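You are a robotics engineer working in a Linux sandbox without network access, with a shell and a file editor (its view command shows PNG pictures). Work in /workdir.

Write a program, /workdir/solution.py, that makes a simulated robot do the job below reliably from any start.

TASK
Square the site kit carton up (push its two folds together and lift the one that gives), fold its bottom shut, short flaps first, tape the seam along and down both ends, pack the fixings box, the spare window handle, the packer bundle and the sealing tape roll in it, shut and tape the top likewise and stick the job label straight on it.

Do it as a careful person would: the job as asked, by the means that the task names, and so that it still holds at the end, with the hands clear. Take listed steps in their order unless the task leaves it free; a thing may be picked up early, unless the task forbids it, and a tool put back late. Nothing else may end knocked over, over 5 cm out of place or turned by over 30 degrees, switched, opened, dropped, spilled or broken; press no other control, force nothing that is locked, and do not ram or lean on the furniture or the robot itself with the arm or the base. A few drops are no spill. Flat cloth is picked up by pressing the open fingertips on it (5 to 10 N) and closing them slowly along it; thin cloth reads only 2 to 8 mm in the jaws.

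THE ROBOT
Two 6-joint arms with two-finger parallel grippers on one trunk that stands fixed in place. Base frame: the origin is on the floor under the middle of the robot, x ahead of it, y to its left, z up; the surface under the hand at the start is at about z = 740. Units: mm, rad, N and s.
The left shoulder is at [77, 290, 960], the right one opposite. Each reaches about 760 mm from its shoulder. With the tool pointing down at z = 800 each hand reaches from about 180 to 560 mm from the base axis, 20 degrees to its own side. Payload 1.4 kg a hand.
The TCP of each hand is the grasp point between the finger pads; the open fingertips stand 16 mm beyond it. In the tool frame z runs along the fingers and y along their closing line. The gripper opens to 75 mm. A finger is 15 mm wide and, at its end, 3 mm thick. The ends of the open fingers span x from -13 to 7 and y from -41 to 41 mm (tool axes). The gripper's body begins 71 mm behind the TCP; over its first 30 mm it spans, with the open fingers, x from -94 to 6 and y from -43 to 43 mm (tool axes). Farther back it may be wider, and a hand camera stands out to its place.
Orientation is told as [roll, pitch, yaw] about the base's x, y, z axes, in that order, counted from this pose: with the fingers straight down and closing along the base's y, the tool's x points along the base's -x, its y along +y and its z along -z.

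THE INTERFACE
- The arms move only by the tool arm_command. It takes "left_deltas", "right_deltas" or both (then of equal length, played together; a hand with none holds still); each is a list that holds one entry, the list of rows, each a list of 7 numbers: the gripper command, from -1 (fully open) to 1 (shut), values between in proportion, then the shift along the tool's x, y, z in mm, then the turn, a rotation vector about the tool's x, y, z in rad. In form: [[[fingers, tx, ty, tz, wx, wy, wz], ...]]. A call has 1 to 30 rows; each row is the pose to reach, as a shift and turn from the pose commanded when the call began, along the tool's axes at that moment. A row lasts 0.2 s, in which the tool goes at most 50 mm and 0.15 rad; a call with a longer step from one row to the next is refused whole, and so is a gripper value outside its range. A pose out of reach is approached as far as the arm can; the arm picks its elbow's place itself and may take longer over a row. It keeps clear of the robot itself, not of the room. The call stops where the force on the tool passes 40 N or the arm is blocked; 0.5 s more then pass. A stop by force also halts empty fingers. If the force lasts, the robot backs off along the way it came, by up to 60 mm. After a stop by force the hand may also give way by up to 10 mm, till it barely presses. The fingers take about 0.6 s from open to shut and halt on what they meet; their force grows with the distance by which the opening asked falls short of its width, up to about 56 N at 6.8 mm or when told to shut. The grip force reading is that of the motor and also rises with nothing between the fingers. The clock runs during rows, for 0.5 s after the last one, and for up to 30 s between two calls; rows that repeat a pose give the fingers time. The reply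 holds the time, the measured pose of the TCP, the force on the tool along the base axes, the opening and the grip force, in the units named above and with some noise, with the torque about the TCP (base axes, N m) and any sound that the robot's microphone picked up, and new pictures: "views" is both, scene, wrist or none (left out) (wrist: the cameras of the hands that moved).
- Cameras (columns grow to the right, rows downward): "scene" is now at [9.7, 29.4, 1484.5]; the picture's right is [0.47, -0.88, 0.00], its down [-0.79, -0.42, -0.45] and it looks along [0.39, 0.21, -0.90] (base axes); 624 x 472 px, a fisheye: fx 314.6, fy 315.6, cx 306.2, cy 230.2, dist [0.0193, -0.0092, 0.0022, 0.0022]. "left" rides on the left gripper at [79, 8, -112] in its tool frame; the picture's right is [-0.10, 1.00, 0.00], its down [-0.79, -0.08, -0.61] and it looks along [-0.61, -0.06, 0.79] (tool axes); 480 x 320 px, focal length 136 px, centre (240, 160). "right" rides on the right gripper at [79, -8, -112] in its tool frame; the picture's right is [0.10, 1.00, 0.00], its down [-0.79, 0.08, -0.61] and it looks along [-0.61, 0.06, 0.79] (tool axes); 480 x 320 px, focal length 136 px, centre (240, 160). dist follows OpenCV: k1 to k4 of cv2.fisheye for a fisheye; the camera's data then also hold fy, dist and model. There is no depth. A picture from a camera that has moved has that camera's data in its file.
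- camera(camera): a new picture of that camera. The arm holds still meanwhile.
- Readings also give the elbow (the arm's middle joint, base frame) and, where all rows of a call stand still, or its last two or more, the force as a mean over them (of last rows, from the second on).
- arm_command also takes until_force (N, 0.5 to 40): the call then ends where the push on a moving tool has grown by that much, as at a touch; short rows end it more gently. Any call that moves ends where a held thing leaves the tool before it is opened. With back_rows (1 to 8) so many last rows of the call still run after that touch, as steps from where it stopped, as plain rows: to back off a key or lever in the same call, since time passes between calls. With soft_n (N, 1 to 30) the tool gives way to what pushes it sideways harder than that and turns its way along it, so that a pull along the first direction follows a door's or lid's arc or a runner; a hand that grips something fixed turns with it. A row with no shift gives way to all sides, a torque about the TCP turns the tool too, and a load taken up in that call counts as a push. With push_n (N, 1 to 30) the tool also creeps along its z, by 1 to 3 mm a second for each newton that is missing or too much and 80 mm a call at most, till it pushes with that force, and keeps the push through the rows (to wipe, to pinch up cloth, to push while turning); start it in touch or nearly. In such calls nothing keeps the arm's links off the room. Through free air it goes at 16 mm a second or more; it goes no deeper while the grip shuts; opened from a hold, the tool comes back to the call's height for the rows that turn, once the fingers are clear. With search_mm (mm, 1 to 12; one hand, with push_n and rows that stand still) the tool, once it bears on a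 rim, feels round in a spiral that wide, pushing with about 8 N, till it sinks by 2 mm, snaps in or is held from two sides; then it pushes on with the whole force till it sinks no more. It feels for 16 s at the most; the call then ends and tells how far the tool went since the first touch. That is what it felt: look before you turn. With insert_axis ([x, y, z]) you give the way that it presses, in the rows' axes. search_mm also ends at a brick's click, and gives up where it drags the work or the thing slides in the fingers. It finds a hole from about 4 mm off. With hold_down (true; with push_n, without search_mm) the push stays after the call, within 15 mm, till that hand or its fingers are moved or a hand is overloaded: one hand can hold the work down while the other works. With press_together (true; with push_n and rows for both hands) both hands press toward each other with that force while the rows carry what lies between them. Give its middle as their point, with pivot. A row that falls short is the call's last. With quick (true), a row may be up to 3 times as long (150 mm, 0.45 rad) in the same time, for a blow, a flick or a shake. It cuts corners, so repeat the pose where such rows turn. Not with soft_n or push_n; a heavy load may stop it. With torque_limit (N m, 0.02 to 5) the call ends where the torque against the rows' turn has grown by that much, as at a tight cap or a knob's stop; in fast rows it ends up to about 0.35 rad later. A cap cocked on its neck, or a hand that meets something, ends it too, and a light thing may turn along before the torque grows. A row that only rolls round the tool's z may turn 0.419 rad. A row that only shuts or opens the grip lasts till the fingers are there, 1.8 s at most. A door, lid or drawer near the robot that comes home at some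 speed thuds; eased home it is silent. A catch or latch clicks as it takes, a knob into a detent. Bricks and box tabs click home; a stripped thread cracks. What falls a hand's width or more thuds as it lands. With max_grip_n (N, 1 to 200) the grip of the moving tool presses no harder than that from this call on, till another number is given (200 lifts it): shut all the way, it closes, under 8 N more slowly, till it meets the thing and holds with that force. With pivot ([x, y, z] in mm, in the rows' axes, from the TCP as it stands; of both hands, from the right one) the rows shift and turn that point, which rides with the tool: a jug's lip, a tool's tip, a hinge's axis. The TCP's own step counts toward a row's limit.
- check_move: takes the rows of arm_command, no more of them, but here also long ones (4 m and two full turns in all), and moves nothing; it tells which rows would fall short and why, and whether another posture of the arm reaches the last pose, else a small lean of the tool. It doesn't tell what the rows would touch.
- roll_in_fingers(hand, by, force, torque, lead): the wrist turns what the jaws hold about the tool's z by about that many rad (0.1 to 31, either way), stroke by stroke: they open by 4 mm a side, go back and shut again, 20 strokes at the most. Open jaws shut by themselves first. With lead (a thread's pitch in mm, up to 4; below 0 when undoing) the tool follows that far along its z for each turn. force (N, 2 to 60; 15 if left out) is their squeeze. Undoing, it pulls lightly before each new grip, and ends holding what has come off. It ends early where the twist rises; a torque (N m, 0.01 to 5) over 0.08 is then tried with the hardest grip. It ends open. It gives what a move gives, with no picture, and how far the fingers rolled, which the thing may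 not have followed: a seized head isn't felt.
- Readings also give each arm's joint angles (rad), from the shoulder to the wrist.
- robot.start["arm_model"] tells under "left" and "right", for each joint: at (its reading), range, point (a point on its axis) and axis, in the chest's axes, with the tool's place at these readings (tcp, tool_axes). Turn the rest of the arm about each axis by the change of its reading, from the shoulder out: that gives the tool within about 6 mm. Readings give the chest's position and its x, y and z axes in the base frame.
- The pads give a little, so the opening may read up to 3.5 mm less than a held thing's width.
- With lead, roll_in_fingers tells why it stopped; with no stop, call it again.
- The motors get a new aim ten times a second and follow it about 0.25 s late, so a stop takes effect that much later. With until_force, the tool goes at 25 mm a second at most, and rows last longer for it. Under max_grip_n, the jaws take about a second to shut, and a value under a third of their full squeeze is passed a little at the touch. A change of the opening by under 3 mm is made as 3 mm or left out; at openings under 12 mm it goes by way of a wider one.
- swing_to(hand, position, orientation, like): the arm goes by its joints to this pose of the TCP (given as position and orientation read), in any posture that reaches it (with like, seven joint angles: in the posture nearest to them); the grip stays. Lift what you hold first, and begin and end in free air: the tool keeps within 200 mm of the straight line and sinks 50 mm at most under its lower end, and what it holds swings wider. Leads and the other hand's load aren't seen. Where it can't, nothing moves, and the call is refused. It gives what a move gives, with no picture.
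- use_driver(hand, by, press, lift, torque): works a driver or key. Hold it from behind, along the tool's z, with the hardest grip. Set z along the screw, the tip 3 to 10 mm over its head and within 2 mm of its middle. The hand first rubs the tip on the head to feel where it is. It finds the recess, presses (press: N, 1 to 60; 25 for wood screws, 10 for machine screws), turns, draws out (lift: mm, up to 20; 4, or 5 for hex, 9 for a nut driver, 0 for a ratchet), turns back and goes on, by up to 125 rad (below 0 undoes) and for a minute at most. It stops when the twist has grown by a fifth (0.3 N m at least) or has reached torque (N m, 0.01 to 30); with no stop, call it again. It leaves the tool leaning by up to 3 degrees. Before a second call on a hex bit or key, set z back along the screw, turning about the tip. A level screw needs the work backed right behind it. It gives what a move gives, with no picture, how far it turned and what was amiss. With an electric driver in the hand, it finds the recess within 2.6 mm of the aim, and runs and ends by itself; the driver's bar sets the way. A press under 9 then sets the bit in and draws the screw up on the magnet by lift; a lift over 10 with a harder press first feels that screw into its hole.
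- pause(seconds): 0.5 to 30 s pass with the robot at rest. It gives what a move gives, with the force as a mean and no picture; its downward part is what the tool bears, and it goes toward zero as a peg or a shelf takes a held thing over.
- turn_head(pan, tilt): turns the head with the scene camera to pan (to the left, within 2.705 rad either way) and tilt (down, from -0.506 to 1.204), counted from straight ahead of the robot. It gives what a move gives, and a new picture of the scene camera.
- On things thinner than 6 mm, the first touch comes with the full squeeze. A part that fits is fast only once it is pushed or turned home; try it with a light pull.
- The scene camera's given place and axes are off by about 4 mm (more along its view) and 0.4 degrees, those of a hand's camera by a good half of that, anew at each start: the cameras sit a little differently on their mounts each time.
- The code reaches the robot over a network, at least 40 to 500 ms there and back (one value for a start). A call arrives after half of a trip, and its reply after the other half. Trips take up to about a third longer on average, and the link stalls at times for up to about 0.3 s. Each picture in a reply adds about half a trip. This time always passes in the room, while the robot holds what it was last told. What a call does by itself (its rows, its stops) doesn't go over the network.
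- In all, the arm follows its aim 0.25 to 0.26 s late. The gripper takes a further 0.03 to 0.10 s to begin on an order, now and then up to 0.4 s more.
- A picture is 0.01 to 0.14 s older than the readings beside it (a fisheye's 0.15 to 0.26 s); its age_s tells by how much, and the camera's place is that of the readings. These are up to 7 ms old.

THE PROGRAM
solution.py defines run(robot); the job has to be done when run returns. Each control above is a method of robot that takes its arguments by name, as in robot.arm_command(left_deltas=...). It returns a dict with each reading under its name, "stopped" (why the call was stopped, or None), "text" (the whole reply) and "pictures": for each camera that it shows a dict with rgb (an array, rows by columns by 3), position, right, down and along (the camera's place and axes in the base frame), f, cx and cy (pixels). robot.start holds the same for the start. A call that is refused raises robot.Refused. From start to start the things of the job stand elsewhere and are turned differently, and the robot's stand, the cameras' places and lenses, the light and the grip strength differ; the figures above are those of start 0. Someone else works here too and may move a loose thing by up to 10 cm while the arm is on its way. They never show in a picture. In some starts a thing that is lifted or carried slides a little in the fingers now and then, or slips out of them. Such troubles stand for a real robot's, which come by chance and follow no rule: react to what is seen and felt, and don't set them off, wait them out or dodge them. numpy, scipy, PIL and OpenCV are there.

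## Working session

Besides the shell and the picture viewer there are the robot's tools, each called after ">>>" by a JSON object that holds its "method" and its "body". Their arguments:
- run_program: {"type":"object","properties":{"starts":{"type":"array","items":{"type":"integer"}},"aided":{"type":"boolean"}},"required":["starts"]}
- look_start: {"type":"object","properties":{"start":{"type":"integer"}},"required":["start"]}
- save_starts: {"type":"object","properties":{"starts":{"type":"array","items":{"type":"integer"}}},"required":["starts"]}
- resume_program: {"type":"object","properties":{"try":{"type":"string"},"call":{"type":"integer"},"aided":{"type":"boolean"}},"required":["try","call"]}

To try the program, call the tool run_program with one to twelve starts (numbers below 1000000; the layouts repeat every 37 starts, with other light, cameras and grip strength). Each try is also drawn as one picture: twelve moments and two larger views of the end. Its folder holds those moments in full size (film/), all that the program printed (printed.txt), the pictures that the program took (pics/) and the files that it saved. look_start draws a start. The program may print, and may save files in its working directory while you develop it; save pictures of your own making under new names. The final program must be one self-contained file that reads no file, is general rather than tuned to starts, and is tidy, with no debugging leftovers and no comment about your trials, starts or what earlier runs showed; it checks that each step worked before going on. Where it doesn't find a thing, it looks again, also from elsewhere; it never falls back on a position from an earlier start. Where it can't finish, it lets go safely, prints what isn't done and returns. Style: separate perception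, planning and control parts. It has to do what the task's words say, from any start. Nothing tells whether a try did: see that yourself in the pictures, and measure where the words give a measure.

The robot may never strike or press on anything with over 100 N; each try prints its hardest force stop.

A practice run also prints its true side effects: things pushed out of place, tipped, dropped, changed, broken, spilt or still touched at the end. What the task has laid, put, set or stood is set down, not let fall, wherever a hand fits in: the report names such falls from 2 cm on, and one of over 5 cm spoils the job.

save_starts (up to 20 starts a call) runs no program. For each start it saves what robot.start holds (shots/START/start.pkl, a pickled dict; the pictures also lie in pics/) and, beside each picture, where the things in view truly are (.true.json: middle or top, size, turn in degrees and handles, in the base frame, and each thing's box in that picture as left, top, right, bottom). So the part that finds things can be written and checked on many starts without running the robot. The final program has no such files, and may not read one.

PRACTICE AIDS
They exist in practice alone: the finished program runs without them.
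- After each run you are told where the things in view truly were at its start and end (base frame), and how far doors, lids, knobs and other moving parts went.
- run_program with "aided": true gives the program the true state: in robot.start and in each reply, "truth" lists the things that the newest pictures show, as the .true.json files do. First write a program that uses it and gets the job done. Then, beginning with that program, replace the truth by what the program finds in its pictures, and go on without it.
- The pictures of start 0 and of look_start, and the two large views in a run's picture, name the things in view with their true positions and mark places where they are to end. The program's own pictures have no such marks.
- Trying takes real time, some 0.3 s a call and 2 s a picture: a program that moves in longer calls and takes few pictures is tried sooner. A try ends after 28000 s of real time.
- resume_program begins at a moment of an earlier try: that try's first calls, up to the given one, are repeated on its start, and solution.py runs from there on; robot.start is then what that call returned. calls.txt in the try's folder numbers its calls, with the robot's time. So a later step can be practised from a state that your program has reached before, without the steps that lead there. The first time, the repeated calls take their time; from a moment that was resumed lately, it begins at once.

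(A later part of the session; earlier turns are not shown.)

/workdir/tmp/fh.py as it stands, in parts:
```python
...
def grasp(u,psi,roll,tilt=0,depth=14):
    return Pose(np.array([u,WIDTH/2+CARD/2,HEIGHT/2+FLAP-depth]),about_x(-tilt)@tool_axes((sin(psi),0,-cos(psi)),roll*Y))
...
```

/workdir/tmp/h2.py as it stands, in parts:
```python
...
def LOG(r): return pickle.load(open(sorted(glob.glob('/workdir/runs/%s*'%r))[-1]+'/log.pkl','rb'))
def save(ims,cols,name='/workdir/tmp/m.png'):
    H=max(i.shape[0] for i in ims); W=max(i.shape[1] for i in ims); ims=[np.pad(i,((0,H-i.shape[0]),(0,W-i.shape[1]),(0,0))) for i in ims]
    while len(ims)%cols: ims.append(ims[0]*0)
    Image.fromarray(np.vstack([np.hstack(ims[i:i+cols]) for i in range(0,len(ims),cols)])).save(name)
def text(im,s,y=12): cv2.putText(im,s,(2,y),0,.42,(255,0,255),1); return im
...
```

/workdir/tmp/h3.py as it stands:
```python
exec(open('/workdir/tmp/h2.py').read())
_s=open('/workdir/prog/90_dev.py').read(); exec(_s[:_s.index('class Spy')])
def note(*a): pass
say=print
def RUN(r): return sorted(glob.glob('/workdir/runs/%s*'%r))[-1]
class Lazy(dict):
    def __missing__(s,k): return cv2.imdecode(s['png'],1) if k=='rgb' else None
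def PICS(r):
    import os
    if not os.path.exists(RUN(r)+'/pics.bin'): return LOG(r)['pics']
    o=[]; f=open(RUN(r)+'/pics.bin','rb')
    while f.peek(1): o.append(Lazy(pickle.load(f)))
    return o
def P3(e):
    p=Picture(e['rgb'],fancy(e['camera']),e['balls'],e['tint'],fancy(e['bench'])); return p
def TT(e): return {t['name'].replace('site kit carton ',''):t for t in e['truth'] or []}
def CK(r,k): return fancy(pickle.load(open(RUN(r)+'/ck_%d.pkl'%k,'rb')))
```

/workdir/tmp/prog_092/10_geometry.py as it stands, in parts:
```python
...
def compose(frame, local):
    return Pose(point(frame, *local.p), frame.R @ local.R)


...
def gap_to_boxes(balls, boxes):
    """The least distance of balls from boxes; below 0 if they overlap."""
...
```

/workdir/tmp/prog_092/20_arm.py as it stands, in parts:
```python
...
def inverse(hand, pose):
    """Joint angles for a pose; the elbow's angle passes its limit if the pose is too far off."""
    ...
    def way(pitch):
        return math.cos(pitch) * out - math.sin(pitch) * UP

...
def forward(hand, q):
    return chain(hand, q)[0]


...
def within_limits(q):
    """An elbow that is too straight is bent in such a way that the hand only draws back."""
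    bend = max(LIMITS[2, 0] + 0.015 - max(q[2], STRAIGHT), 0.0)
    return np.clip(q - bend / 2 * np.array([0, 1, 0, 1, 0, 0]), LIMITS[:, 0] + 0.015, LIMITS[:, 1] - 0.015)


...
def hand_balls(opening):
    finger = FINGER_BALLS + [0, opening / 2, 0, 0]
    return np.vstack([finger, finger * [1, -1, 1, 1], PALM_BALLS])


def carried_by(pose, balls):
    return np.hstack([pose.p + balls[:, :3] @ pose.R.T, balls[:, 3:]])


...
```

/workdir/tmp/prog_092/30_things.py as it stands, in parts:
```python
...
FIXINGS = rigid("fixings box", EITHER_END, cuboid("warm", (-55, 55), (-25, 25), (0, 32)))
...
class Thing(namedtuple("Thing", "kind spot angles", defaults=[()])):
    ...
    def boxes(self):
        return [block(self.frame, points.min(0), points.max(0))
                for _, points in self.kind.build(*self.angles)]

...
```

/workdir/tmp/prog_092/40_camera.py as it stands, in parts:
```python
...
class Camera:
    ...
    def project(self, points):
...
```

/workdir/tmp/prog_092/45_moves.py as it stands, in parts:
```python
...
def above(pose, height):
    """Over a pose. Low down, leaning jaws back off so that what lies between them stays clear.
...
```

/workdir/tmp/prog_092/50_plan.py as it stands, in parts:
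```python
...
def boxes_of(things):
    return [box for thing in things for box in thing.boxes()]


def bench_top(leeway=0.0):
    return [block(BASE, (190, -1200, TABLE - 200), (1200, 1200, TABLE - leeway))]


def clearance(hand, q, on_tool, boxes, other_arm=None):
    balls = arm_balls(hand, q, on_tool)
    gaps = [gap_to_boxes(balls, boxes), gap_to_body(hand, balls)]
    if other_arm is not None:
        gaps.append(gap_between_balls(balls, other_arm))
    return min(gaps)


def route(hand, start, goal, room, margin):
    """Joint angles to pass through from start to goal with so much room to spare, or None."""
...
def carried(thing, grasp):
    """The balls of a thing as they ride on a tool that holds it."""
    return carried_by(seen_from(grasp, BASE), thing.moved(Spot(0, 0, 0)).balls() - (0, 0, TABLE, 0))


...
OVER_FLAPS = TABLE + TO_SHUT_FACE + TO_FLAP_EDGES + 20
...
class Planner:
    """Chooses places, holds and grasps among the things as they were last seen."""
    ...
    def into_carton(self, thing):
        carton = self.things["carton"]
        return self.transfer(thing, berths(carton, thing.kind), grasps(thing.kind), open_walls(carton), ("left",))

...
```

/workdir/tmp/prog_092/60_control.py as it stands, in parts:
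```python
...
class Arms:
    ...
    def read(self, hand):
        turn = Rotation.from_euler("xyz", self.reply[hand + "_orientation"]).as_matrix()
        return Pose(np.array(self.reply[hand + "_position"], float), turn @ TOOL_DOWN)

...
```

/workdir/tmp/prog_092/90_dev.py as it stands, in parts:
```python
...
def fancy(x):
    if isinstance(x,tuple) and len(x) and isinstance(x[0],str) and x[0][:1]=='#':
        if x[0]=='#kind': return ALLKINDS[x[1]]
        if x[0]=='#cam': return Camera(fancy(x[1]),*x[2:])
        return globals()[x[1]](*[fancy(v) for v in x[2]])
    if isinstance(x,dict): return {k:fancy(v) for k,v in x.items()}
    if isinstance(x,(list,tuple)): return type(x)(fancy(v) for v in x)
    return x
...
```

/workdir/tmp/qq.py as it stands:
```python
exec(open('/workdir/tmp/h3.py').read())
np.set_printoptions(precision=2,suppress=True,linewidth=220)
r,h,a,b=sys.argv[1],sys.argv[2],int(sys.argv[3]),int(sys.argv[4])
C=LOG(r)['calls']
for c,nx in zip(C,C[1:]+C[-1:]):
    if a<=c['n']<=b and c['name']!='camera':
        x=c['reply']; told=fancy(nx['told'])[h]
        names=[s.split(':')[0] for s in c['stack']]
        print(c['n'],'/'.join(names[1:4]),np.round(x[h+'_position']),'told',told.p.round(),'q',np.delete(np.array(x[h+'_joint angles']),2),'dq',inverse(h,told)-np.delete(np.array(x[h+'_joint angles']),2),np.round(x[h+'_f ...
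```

View /workdir/tmp/m.png

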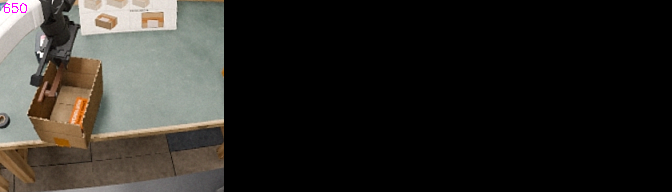

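```bash
cd /workdir && cat tmp/v.py; python3 - <<'E'
exec(open('/workdir/tmp/h3.py').read())
print([(e['n'],e['cam'][0]) for e in PICS('092_start535') if 590<e['n']<690])
E
grep -v find runs/092_start535/notes.txt | awk -F'[# ]' '$2>=590 && $2<=614' | cut -c1-250; python3 tmp/v.py 092_start535 595,618,635,660 2 2.2 40,130,320,330
```

```text
exec(open('/workdir/tmp/h3.py').read())
# v.py RUN sel [cols scale crop]
r=sys.argv[1]; P=PICS(r); sel=eval('P[%s]'%sys.argv[2]) if ':' in sys.argv[2] else [e for e in P if str(e['n']) in sys.argv[2].split(',')]
cols=int(sys.argv[3]) if len(sys.argv)>3 else 4; S=float(sys.argv[4]) if len(sys.argv)>4 else 1.2
x0,y0,x1,y1=map(int,(sys.argv[5] if len(sys.argv)>5 else '170,90,450,330').split(','))
ims=[]
for e in sel:
    T=TT(e); c=T.get('site kit carton')
    print(e['n'],e['cam'][0],c and (c['centre'],c['yaw'],c.get('tilt')),' '.join('%s=%s'%(''.join(w[0] for w in k.split()),t['now']) for k,t in T.items() if 'now' in t))
    im=e['rgb'][y0:y1,x0:x1] if e['cam']=='scene' else cv2.resize(e['rgb'],(x1-x0,(x1-x0)*2//3),interpolation=cv2.INTER_AREA)
    ims.append(text(cv2.resize(np.ascontiguousarray(im),None,fx=S,fy=S,interpolation=cv2.INTER_CUBIC),str(e['n'])))
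save(ims,cols)
[(594, 's'), (597, 'l'), (618, 's'), (621, 'l'), (635, 's'), (638, 'l'), (650, 's'), (660, 's'), (662, 's'), (664, 's'), (666, 's'), (671, 's'), (680, 's'), (681, 's'), (683, 's'), (685, 's'), (688, 's')]
#591 == 8 pack the fixings box cpu 22.79 clock 1377.30
#594 look [('leaf', [931.0, -193.0, 0.0]), ('cart', [443.0, 63.0, -19.0]), ('labe', [713.0, 132.0, 0.0]), ('wind', [566.0, 399.0, 5.0]), ('seal', [449.0, 260.0, -3.0]), ('pack', [418.0, 328.0, 3.0]), ('tape', [422.0, -590.0, 39.0])]
#597 confirm window handle left [-0.4 -2.9 -1.1] 0.72 105
#605 grip window handle 15.60 [-0.5 -2.2 -2.4]
#614 set 15.60 [-7.5 -1.4 -1.2]
618 s None 
635 s None 
660 s None 
```

View /workdir/tmp/m.png

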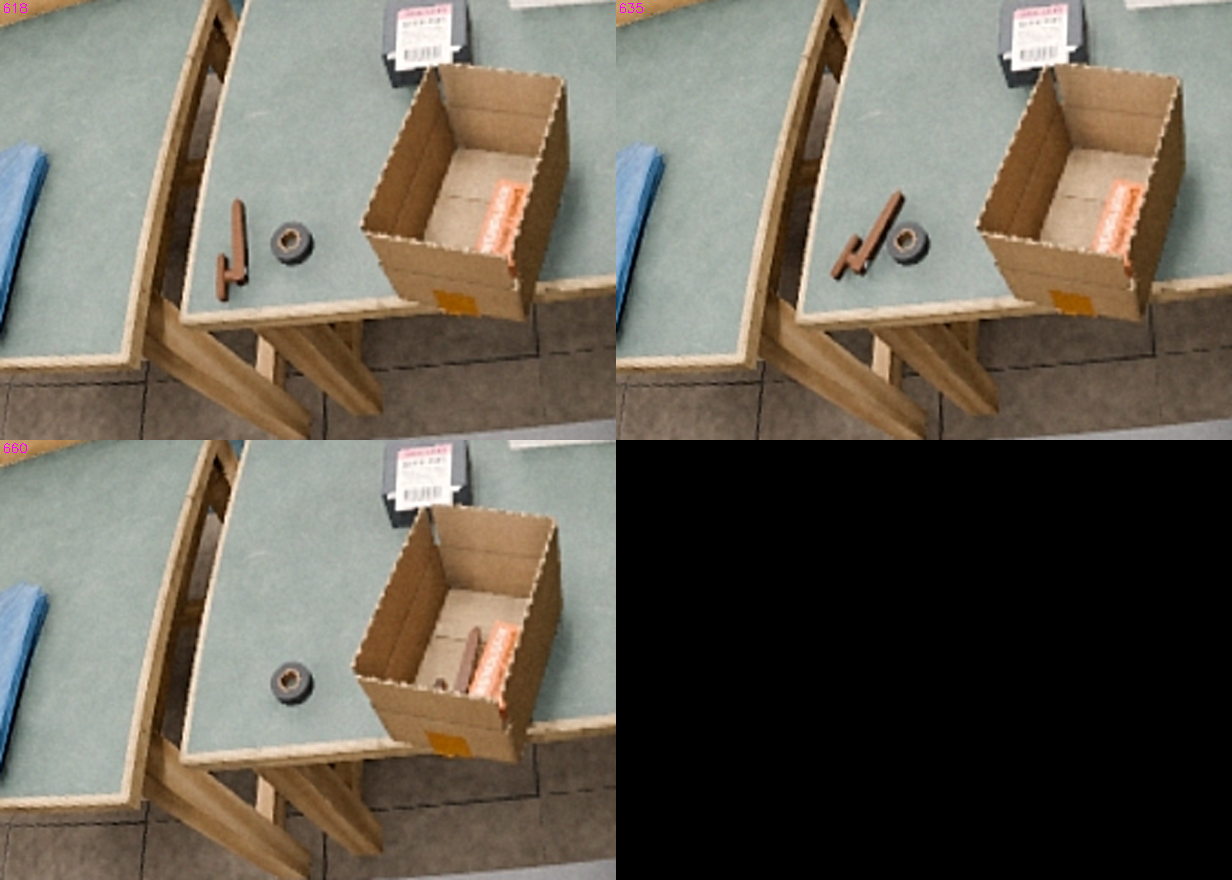

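```bash
cd /workdir && grep -v find runs/092_start535/notes.txt | awk -F'[# ]' '$2>=30 && $2<=175' | grep -vE 'follow' | cut -c1-330 | sed -E "s/\('leaf[^)]*\), //; s/\('labe[^)]*\), //; s/\('tape[^)]*\), //; s/\.0//g" | tail -14; python3 - <<'E'
exec(open('/workdir/tmp/h3.py').read())
print([e['n'] for e in PICS('092_start535') if e['cam']=='scene' and e['n']<600])
print([(c['n'],c['reply']['heard']) for c in LOG('092_start535')['calls'] if c['reply'].get('heard')][:12])
E
```

```text
#139 look [('cart', [532, -122, -90]), ('fixi', [433, 399, 7]), ('wind', [565, 399, 5]), ('seal', [449, 260, -3]), ('pack', [418, 328, 3])]
#139 == 1 make room cpu 5.82 clock 289.10
#140 look [('cart', [532, -122, -90]), ('fixi', [433, 399, 7]), ('wind', [565, 399, 5]), ('seal', [449, 260, -3]), ('pack', [418, 328, 3])]
#145 confirm carton [ 0.1  0.  -0. ] [2.] 10 154
#147 folds {'left': array([-109.1,   -4.6,    0. ]), 'right': array([256.9,  -1.4,  -1.5])}
#149 span 326.18
#149 span 326.18
#157 look [('cart', [530, -73, -90]), ('fixi', [433, 399, 7]), ('wind', [565, 399, 5]), ('seal', [449, 260, -3]), ('pack', [417, 328, 3])]
#157 == 2 square the carton up cpu 0.95 clock 356.80
#158 look [('cart', [530, -73, -90]), ('fixi', [433, 399, 7]), ('wind', [565, 399, 5]), ('seal', [449, 260, -3]), ('pack', [418, 328, 3])]
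#158 shift 1.75 [438 -20 -80] (16, False)
#162 confirm carton [ 5.3 -1.   0. ] [92.9] 0.90 125
#172 cage 7 20.70 [ 1.7 -2.1  0.6]
#173 pinch 3.10
[4, 5, 30, 52, 75, 99, 103, 113, 139, 140, 145, 157, 158, 162, 181, 182, 186, 190, 194, 198, 202, 206, 211, 212, 216, 230, 234, 249, 253, 269, 273, 277, 281, 285, 290, 291, 292, 316, 317, 321, 329, 345, 348, 376, 393, 403, 410, 415, 422, 429, 445, 452, 473, 474, 475, 479, 488, 491, 499, 502, 510, 511, 514, 522, 523, 538, 553, 558, 566, 567, 583, 594]
[(389, 'rip'), (392, 'rip'), (394, 'rip'), (397, 'rip'), (416, 'rip'), (417, 'rip, rip'), (418, 'rip'), (419, 'rip, rip'), (420, 'rip'), (421, 'rip'), (423, 'rip'), (425, 'rip')]
```

```bash
cd /workdir && python3 tmp/v.py 092_start535 139,211,316,475,491,502,514,523,538,558,567,594 4 1.25 60,140,310,330 >/dev/null; python3 - <<'E'
exec(open('/workdir/tmp/h3.py').read())
print([(c['n'],c['reply']['heard']) for c in LOG('092_start535')['calls'] if c['reply'].get('heard') and 'thud' in c['reply']['heard']])
E
```

```text
[(548, 'thud, thud')]
```

View /workdir/tmp/m.png

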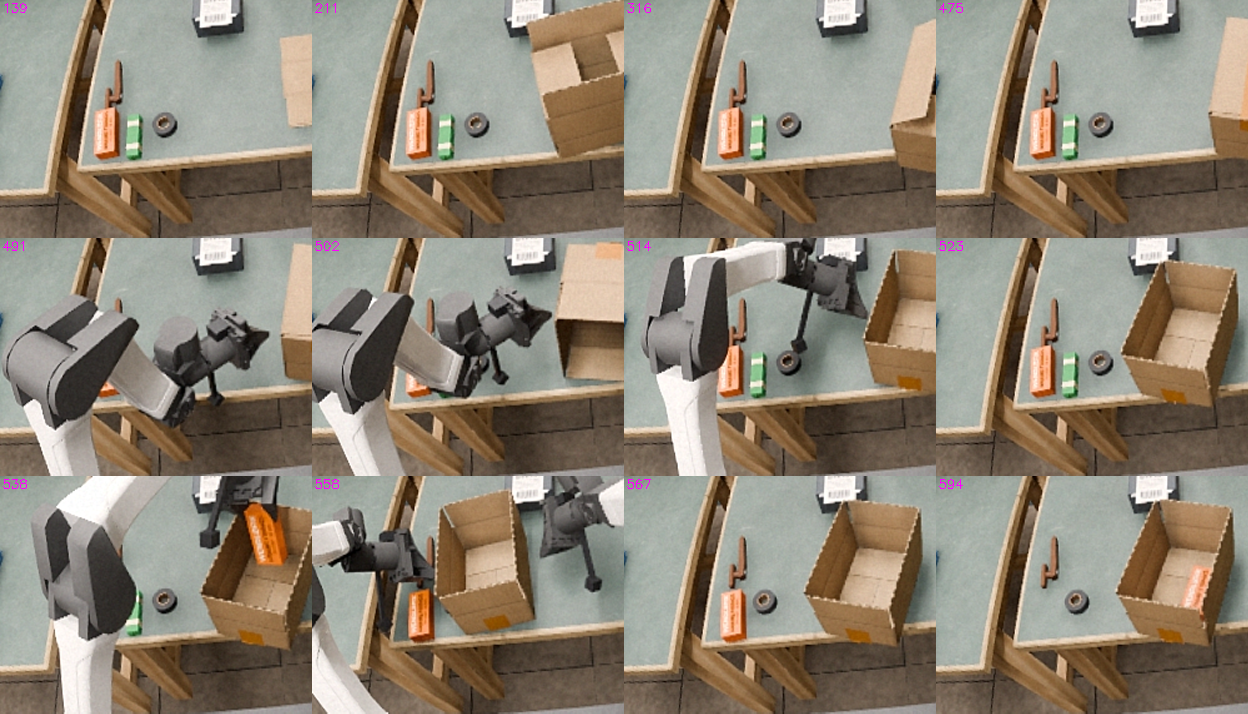

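```bash
cd /workdir && grep -v find runs/092_start535/notes.txt | awk -F'[# ]' '$2>=520 && $2<=568' | cut -c1-330 | sed -E "s/\('leaf[^)]*\), //; s/\('labe[^)]*\), //; s/\('tape[^)]*\), //; s/\.0//g"; python3 tmp/qq.py 092_start535 left 538 553 | cut -c1-90; python3 tmp/v.py 092_start535 523,538,553,558 2 2.2 60,120,340,330 >/dev/null
```

```text
#522 look [('cart', [444, 55, -19]), ('fixi', [433, 399, 7]), ('wind', [566, 399, 5]), ('seal', [449, 260, -3]), ('pack', [418, 328, 3]), ('tape', [422, -590, 39])]
#523 look [('cart', [444, 55, -19]), ('fixi', [433, 399, 7]), ('wind', [565, 399, 5]), ('seal', [449, 260, -3]), ('pack', [418, 328, 3]), ('tape', [422, -590, 39])]
#526 confirm fixings box left [ 0.9 -2.6  0.1] 10 68
#533 grip fixings box 49.30 [-1.4 -0.6 -3.1]
#538 confirm carton [-10.9 -31.5  -3.1] [ 1.4 -0.7  3.5  0.8] 10 88
#538 TROUBLE the carton has been moved
#549 set 49.10 [-21.1  -6.5  -2. ]
#553 look [('cart', [487, 214, 6]), ('wind', [565, 398, 5]), ('seal', [449, 260, -3]), ('pack', [418, 328, 3]), ('fixi', [426, 392, 7])]
#553 shift 0.61 [438  60 -20] (0, {'left': 65, 'right': 65})
#558 confirm carton [ 0.3  0.7 -0.1] [ 2.1 -1.   1.7 -0. ] 0.83 126
#559 follow {'left': [-3, -3, -1], 'right': [-1, 4, 10]}
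#559 spread -6.73
#560 follow {'left': [-1, 3, 1], 'right': [7, 9, 10]}
#560 spread -62
#561 follow {'left': [2, 5, 4], 'right': [10, 6, 8]}
#561 spread -3.68
#562 follow {'left': [0, 4, 0], 'right': [8, 5, 6]}
#563 follow {'left': [-1, -2, 3], 'right': [-2, -1, -6]}
#566 look [('cart', [442, 63, -19]), ('wind', [565, 399, 5]), ('seal', [449, 260, -3]), ('pack', [418, 328, 3]), ('fixi', [418, 391, 7])]
#567 look [('cart', [442, 63, -19]), ('wind', [566, 399, 5]), ('seal', [449, 260, -3]), ('pack', [418, 328, 3]), ('fixi', [417, 390, 7])]
539 move/relax/withdraw [463.  21. 967.] told [464.  18. 973.] q [0.51 0.74 0.89 1.16 1.35
540 withdraw/attempt/run [463.  21. 967.] told [464.  18. 973.] q [0.51 0.74 0.89 1.16 1.3
541 move/travel/put [480. 400. 910.] told [485. 403. 910.] q [-0.25  0.52  1.44  0.88  1.5
542 move/travel/put [486. 401. 834.] told [467. 398. 816.] q [-0.24  0.55  1.72  0.47  1.5
543 move/settle/lower [486. 401. 834.] told [467. 398. 816.] q [-0.24  0.55  1.72  0.47  1
544 move/settle/lower [489. 401. 832.] told [461. 396. 810.] q [-0.24  0.55  1.75  0.41  1
545 move/settle/lower [490. 401. 831.] told [456. 394. 804.] q [-0.24  0.53  1.79  0.36  1
546 move/settle/lower [498. 402. 824.] told [450. 392. 783.] q [-0.24  0.53  1.84  0.25  1
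547 move/settle/lower [482. 398. 812.] told [444. 389. 782.] q [-0.24  0.53  1.89  0.24  1
548 move/settle/lower [451. 392. 776.] told [438. 387. 764.] q [-0.24  0.59  1.93  0.27  1
549 move/settle/lower [444. 391. 765.] told [438. 390. 759.] q [-0.24  0.62  1.91  0.3   1
550 fingers/let_go/set_down [444. 391. 765.] told [438. 390. 759.] q [-0.24  0.62  1.91  0
551 move/set_down/put [448. 393. 802.] told [452. 395. 812.] q [-0.24  0.56  1.83  0.45  1
552 move/travel/rest [ 126.  564. 1006.] told [ 123.  564. 1013.] q [-1.33  0.18  1.52  1.
```

View /workdir/tmp/m.png

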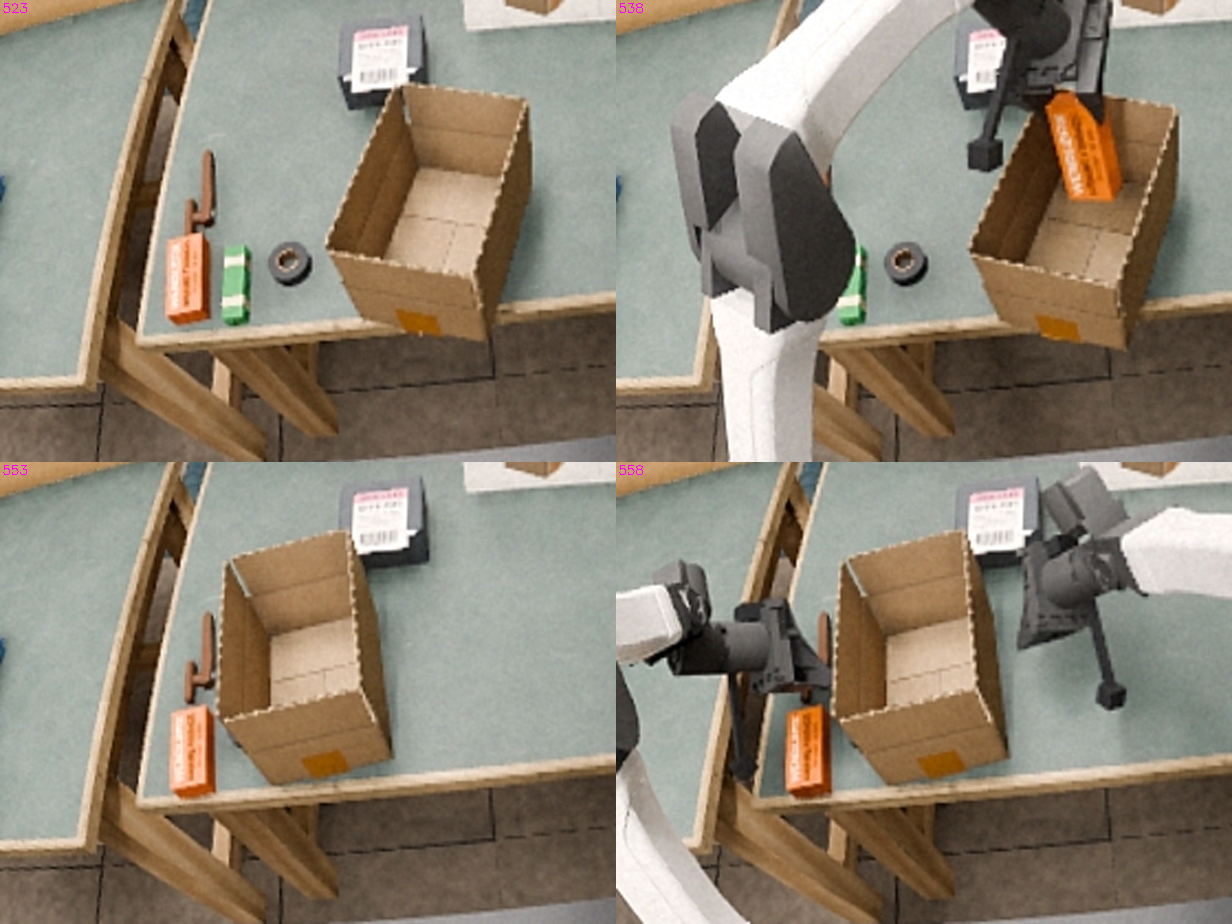

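```bash
cd /workdir && cat > tmp/sw.py <<'E'
exec(open('/workdir/tmp/h3.py').read())
import glob
ims=[]
name=sys.argv[1]
for r in sorted(sum((glob.glob('runs/%s_*'%p) for p in sys.argv[2:]),[])):
    r=r[5:]
    try: C={c['n']:c for c in LOG(r)['calls']}; P=PICS(r)
    except Exception: continue
    for e in P:
        if e['cam']=='scene' and name in e['step'] and e['step'].startswith('pack'):
            prev=C.get(e['n']-1)
            if prev and any(s.startswith('put_in') for s in prev['stack']):
                cam=fancy(e['camera']); p=np.array(prev['reply']['left_position']); u,v=cam.project(p[None])[0].round().astype(int)[:2] if not isinstance(cam.project(p[None]),tuple) else cam.project(p[None])[0][0].round().astype(int)
                im=e['rgb'][max(v-25,0):v+65,u-45:u+45]
                ims.append(text(cv2.resize(np.ascontiguousarray(im),(153,153),interpolation=cv2.INTER_CUBIC),r[:3]+r[9:]))
    del P
save(ims,8)
E
OMP_NUM_THREADS=1 python3 tmp/sw.py fixings 084 087 088 092
```

```text
(no output)
```

View /workdir/tmp/m.png

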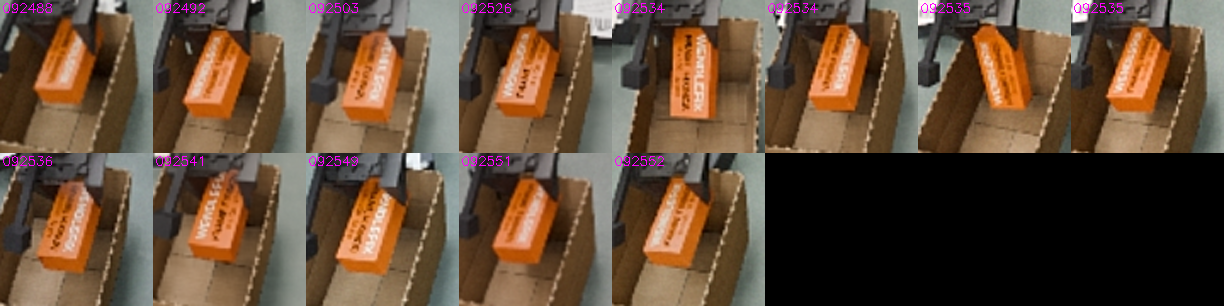

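```bash
cd /workdir && sed -i "s/s.startswith('put_in')/s.startswith(('put_in','pack'))/; s/prev and any(/prev and prev['reply']['left_opening']>9 and prev['reply']['left_gripper_force']>5 and any(/" tmp/sw.py && OMP_NUM_THREADS=1 python3 tmp/sw.py fixings 080 081 082 083 084 087 088; grep -v find runs/092_start534/notes.txt | awk -F'[# ]' '$2>=480 && $2<=515' | cut -c1-130;  python3 tmp/qq.py 092_start534 left 487 503 | cut -c1-150; python3 tmp/qq.py 092_start535 left 533 538 | cut -c1-170
```

```text
#480 confirm fixings box left [-0.7 -3.5 -0.5] 0.98 66
#487 grip fixings box 49.30 [-0.2 -0.7 -2.2]
#492 confirm carton [-13.  -26.4   7.4] [ 0.9 -0.2  5.4 -1.7] 0.95 97
#492 TROUBLE the carton has been moved
#503 set 49.30 [-7.2 -1.8 -1.8]
#507 look [('leaf', [835.0, -181.0, 6.0]), ('cart', [410.0, 59.0, -16.0]), ('labe', [626.0, 101.0, -16.0]), ('wind', [355.0, 308.0
#508 look [('leaf', [835.0, -181.0, 6.0]), ('cart', [409.0, 59.0, -16.0]), ('labe', [626.0, 101.0, -16.0]), ('wind', [355.0, 308.0
#511 confirm fixings box left [-0.9 -3.  -0.6] 0.96 68
487 fingers/grip/take [370. 383. 762.] told [369. 382. 760.] q [-0.26  0.45  2.23  0.19  1.54 -0.11] dq [-0.    0.01  0.   -0.   -0.    0.  ] [-2. -0.
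488 move/lift/pick [366. 382. 768.] told [371. 382. 775.] q [-0.26  0.43  2.23  0.22  1.54 -0.11] dq [ 0.   -0.02 -0.01  0.01  0.    0.  ] [ 1.  0. -4
489 move/lift/pick [363. 380. 813.] told [370. 381. 822.] q [-0.26  0.29  2.18  0.41  1.54 -0.11] dq [ 0.   -0.01 -0.02  0.01  0.    0.  ] [ 0.  0. -4
490 move/travel/put_in [ 432.   22. 1005.] told [ 429.   17. 1010.] q [0.56 0.75 0.69 1.41 1.44 0.35] dq [ 0.    0.01 -0.03  0.01 -0.02  0.01] [-0.  1
491 move/travel/put_in [420. -37. 956.] told [420. -43. 965.] q [0.67 0.78 0.86 1.18 1.43 0.42] dq [ 0.   -0.02  0.01 -0.02 -0.01  0.01] [ 2. -1. -1.]
493 move/relax/withdraw [420. -36. 956.] told [420. -39. 962.] q [0.67 0.78 0.86 1.18 1.43 0.42] dq [ 0.   -0.01 -0.   -0.   -0.01  0.  ] [ 1. -1. -2.
494 withdraw/attempt/run [420. -36. 955.] told [420. -39. 962.] q [0.67 0.78 0.86 1.18 1.43 0.42] dq [ 0.   -0.01 -0.   -0.   -0.01  0.  ] [ 1. -1. -2
495 move/travel/put [384. 388. 956.] told [387. 389. 955.] q [-0.27  0.17  1.73  0.98  1.53 -0.12] dq [ 0.    0.    0.   -0.01  0.    0.  ] [ 0.  0. -
496 move/travel/put [370. 383. 813.] told [372. 384. 813.] q [-0.27  0.31  2.16  0.41  1.52 -0.12] dq [ 0.    0.    0.   -0.01  0.01  0.  ] [0. 1. 0.]
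497 move/settle/lower [370. 383. 813.] told [372. 384. 813.] q [-0.27  0.31  2.16  0.41  1.53 -0.12] dq [ 0.    0.    0.   -0.01  0.    0.  ] [0. 0. 1
498 move/settle/lower [370. 383. 813.] told [372. 384. 811.] q [-0.27  0.31  2.16  0.41  1.53 -0.12] dq [ 0.    0.    0.   -0.02  0.    0.  ] [ 1. -0.
499 move/settle/lower [370. 383. 813.] told [372. 384. 810.] q [-0.27  0.31  2.16  0.4   1.53 -0.12] dq [ 0.    0.01  0.01 -0.02  0.    0.  ] [1. 0. 2
500 move/settle/lower [377. 386. 784.] told [372. 384. 779.] q [-0.27  0.39  2.19  0.26  1.53 -0.12] dq [ 0.    0.01  0.01 -0.    0.    0.  ] [-0.  0.
501 move/settle/lower [375. 385. 782.] told [367. 383. 779.] q [-0.27  0.39  2.21  0.25  1.53 -0.12] dq [0.   0.   0.01 0.01 0.   0.01] [2. 0. 0.] 49.
502 move/settle/lower [366. 383. 768.] told [360. 380. 763.] q [-0.27  0.42  2.25  0.2   1.54 -0.12] dq [-0.    0.01  0.01  0.01 -0.    0.01] [1. 1. 1
503 move/settle/lower [363. 382. 763.] told [357. 379. 760.] q [-0.27  0.43  2.25  0.2   1.53 -0.12] dq [ 0.    0.01  0.    0.01 -0.    0.01] [-1.  1.
533 fingers/grip/take [464. 397. 764.] told [464. 396. 760.] q [-0.24  0.68  1.81  0.33  1.51 -0.14] dq [ 0.    0.01 -0.   -0.   -0.    0.01] [-3. -1.  2.] 49.3 
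534 move/lift/pick [463. 397. 765.] told [465. 396. 776.] q [-0.24  0.68  1.81  0.34  1.52 -0.14] dq [ 0.   -0.03  0.    0.01  0.    0.  ] [ 2.  0. -3.] 49.3 
535 move/lift/pick [457. 395. 807.] told [464. 395. 821.] q [-0.24  0.58  1.78  0.48  1.52 -0.14] dq [ 0.   -0.03 -0.01  0.01  0.    0.  ] [ 0.  0. -4.] 49.3 
536 move/travel/put_in [462.  23. 987.] told [463.  18. 992.] q [0.51 0.72 0.85 1.19 1.35 0.24] dq [ 0.    0.01 -0.03  0.   -0.02  0.01] [ 3. -2.  1.] 49.1 
537 move/travel/put_in [464.  20. 968.] told [465.  15. 969.] q [0.51 0.74 0.88 1.16 1.35 0.24] dq [ 0.   -0.01  0.01 -0.03 -0.01  0.01] [ 0.  0. -3.] 49.1 
```

View /workdir/tmp/m.png

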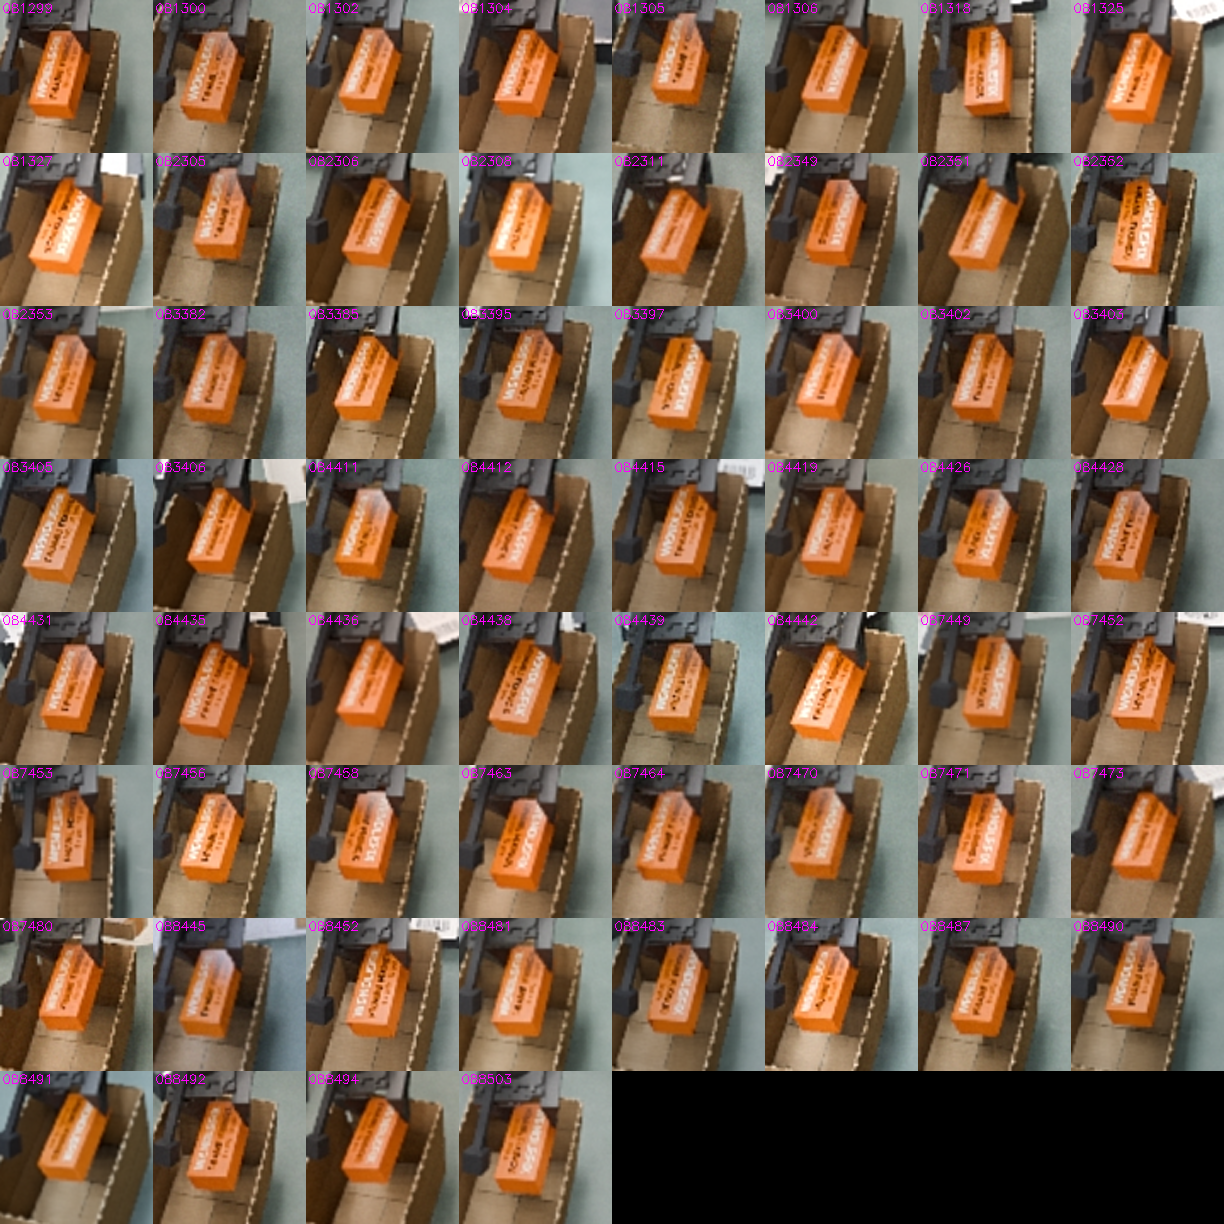

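```bash
cd /workdir && diff tmp/prog_088/60_control.py prog/60_control.py; diff tmp/prog_088/65_skills.py prog/65_skills.py | head -40; cat > tmp/pth.py <<'E'
exec(open('/workdir/tmp/h3.py').read())
np.set_printoptions(precision=0,suppress=True,linewidth=220)
for r,n in (('092_start534',489),('092_start535',535),('092_start492',None),('092_start536',None)):
    C={c['n']:c for c in LOG(r)['calls']}; ck=CK(r,7); cal=ck['A']['calibration']['left']
    if n is None: n=[k for k,c in C.items() if any(s.startswith('put_in') for s in c['stack']) and any(s.startswith('travel') for s in c['stack'])][0]; n=[k for k,c in C.items() if k>n and any(s.startswith('lift') for s in c['stack'])][1]
    e=[e for e in PICS(r) if e['n']<n][-1]; T=fancy(e['things']); box=T.pop(FIXINGS.name); P=Planner(ck['job']['bench'],dict(T,**{FIXINGS.name:box})); way=P.into_carton(box).option
    q=cal.joints+np.delete(np.array(C[n]['reply']['left_joint angles']),2); on=np.vstack([carried(way.thing,way.grasp),hand_balls(49)]); boxes=boxes_of(T.values())+bench_top()
    goal=above(compose(way.target,way.grasp),OVER_FLAPS-way.target.p[2]); room=lambda q: clearance('left',q,on,boxes)
    w=route('left',q,within_limits(inverse('left',goal)),room,30.); print(r,len(w),way.grasp.p,'goal',goal.p)
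    o=[]
    for a,b in zip([q]+w,w):
        for t in np.linspace(0,1,9)[1:]:
            qq=a+(b-a)*t; p=forward('left',qq); bl=carried_by(p,carried(way.thing,way.grasp)); o.append('%d,%d:%d/%d'%(p.p[1],p.p[2],(bl[:,2]-bl[:,3]).min(),gap_to_boxes(bl,T['carton'].boxes())))
    print('   ',' '.join(o))
E
OMP_NUM_THREADS=1 python3 tmp/pth.py
```

```text
56a57,59
>     def squeeze(self, hand):
>         return float(self.reply[hand + "_gripper_force"])
> 
161,164c164,167
<         """Stops pushing."""
<         for hand in SIDE:
<             self.trim[hand] = np.zeros(3)
<         self.move(8.0, **{hand: [Aim(self.pose(hand))] for hand in SIDE})
---
>         """Stops pushing, unless a stop has seen to that."""
>         self.trim = {hand: np.zeros(3) for hand in SIDE}
>         if not self.reply["stopped"]:
>             self.move(8.0, **{hand: [Aim(self.pose(hand))] for hand in SIDE})
178c181,187
<         """Goes by the joints to a pose, keeping clear of the boxes and of the other arm."""
---
>         """Goes by the joints to a pose, keeping clear of the boxes, of the other arm, and of
>         postures in which its load would weigh the hand down too far."""
>         def room(q):
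>             gap = clearance(hand, q, on_tool, boxes, other_arm)
>             return min(gap, 80 - droop(hand, q, weight, centre)) if weight else gap
> 
>         on_tool, other_arm, (weight, centre, _) = self.on_tool(hand), self.balls(OTHER[hand]), self.load[hand]
184,185c193
<         ways = (route(hand, here, within_limits(inverse(hand, goal)), self.on_tool(hand), boxes,
<                       self.balls(OTHER[hand]), margin) for margin in (30.0, 18.0, 10.0))
---
>         ways = (route(hand, here, within_limits(inverse(hand, goal)), room, margin) for margin in (30.0, 18.0, 10.0))
194c202
<         self.move(25.0 if self.load[hand].weight else 45.0, 0.14, 1, **{hand: path})
---
>         self.move(25.0 if weight else 45.0, 0.14, 1, **{hand: path})
59a60,61
>         else:
>             arms.move(4.0, stay=1, **{hand: [Aim(raised(pose, over))]})
75,76c77
<         arms.fingers(**{hand: arms.opening(hand) + (8 if height > HOVER else 18)})
<         arms.load[hand] = NOTHING
---
>         self.let_go(hand, 8 if height > HOVER else 18)
77a79,86
> 
>     def let_go(self, hand, by):
>         """Opens the jaws a little, and again if the thing has turned and jams between them."""
>         for _ in range(3):
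>             self.arms.fingers(**{hand: min(self.arms.opening(hand) + by, WIDE_OPEN)})
>             if self.arms.squeeze(hand) < 2.5:
>                 break
>         self.arms.load[hand] = NOTHING
092_start534 2 [36.  0. 24.] goal [427. -50. 959.]
    344,836:812/217 299,863:838/184 247,890:865/146 190,918:893/101 132,946:920/55 75,973:946/39 22,997:971/58 -22,1019:993/97 -27,1012:986/92 -31,1005:978/85 -34,997:971/77 -38,990:963/69 -41,982:956/61 -44,974:948/54 -47,966:940/46 -50,958:932/39
092_start535 2 [36.  0. 24.] goal [470.  19. 959.]
    353,834:809/164 310,866:840/134 263,900:872/98 214,935:906/58 166,970:940/38 120,1004:973/59 77,1037:1006/97 41,1068:1036/133 37,1055:1024/123 33,1042:1012/112 30,1029:999/99 27,1015:986/87 25,1001:973/74 22,987:959/62 21,973:946/49 19,958:932/38
092_start492 3 [36.  0. 24.] goal [461.  20. 959.]
    328,811:787/130 328,818:793/130 328,824:799/130 328,830:806/130 328,836:812/130 328,843:818/130 328,849:824/130 328,855:831/130 295,882:857/105 259,910:883/80 221,939:911/54 182,967:938/40 143,996:965/54 105,1023:991/78 70,1048:1016/110 38,1072:1039/137 35,1059:1027/126 31,1045:1014/114 28,1032:1001/101 26,1017:988/88 24,1003:974/75 22,988:960/62 20,973:946/50 19,958:932/38
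092_start536 2 [36.  0. 24.] goal [394. -37. 959.]
    346,836:811/207 301,865:839/179 248,895:869/142 189,926:900/96 129,957:931/54 71,987:961/50 17,1015:988/77 -28,1039:1013/113 -31,1031:1004/104 -34,1021:995/95 -36,1012:985/85 -37,1002:975/75 -38,991:965/66 -38,981:954/56 -37,970:943/47 -36,958:932/38
```

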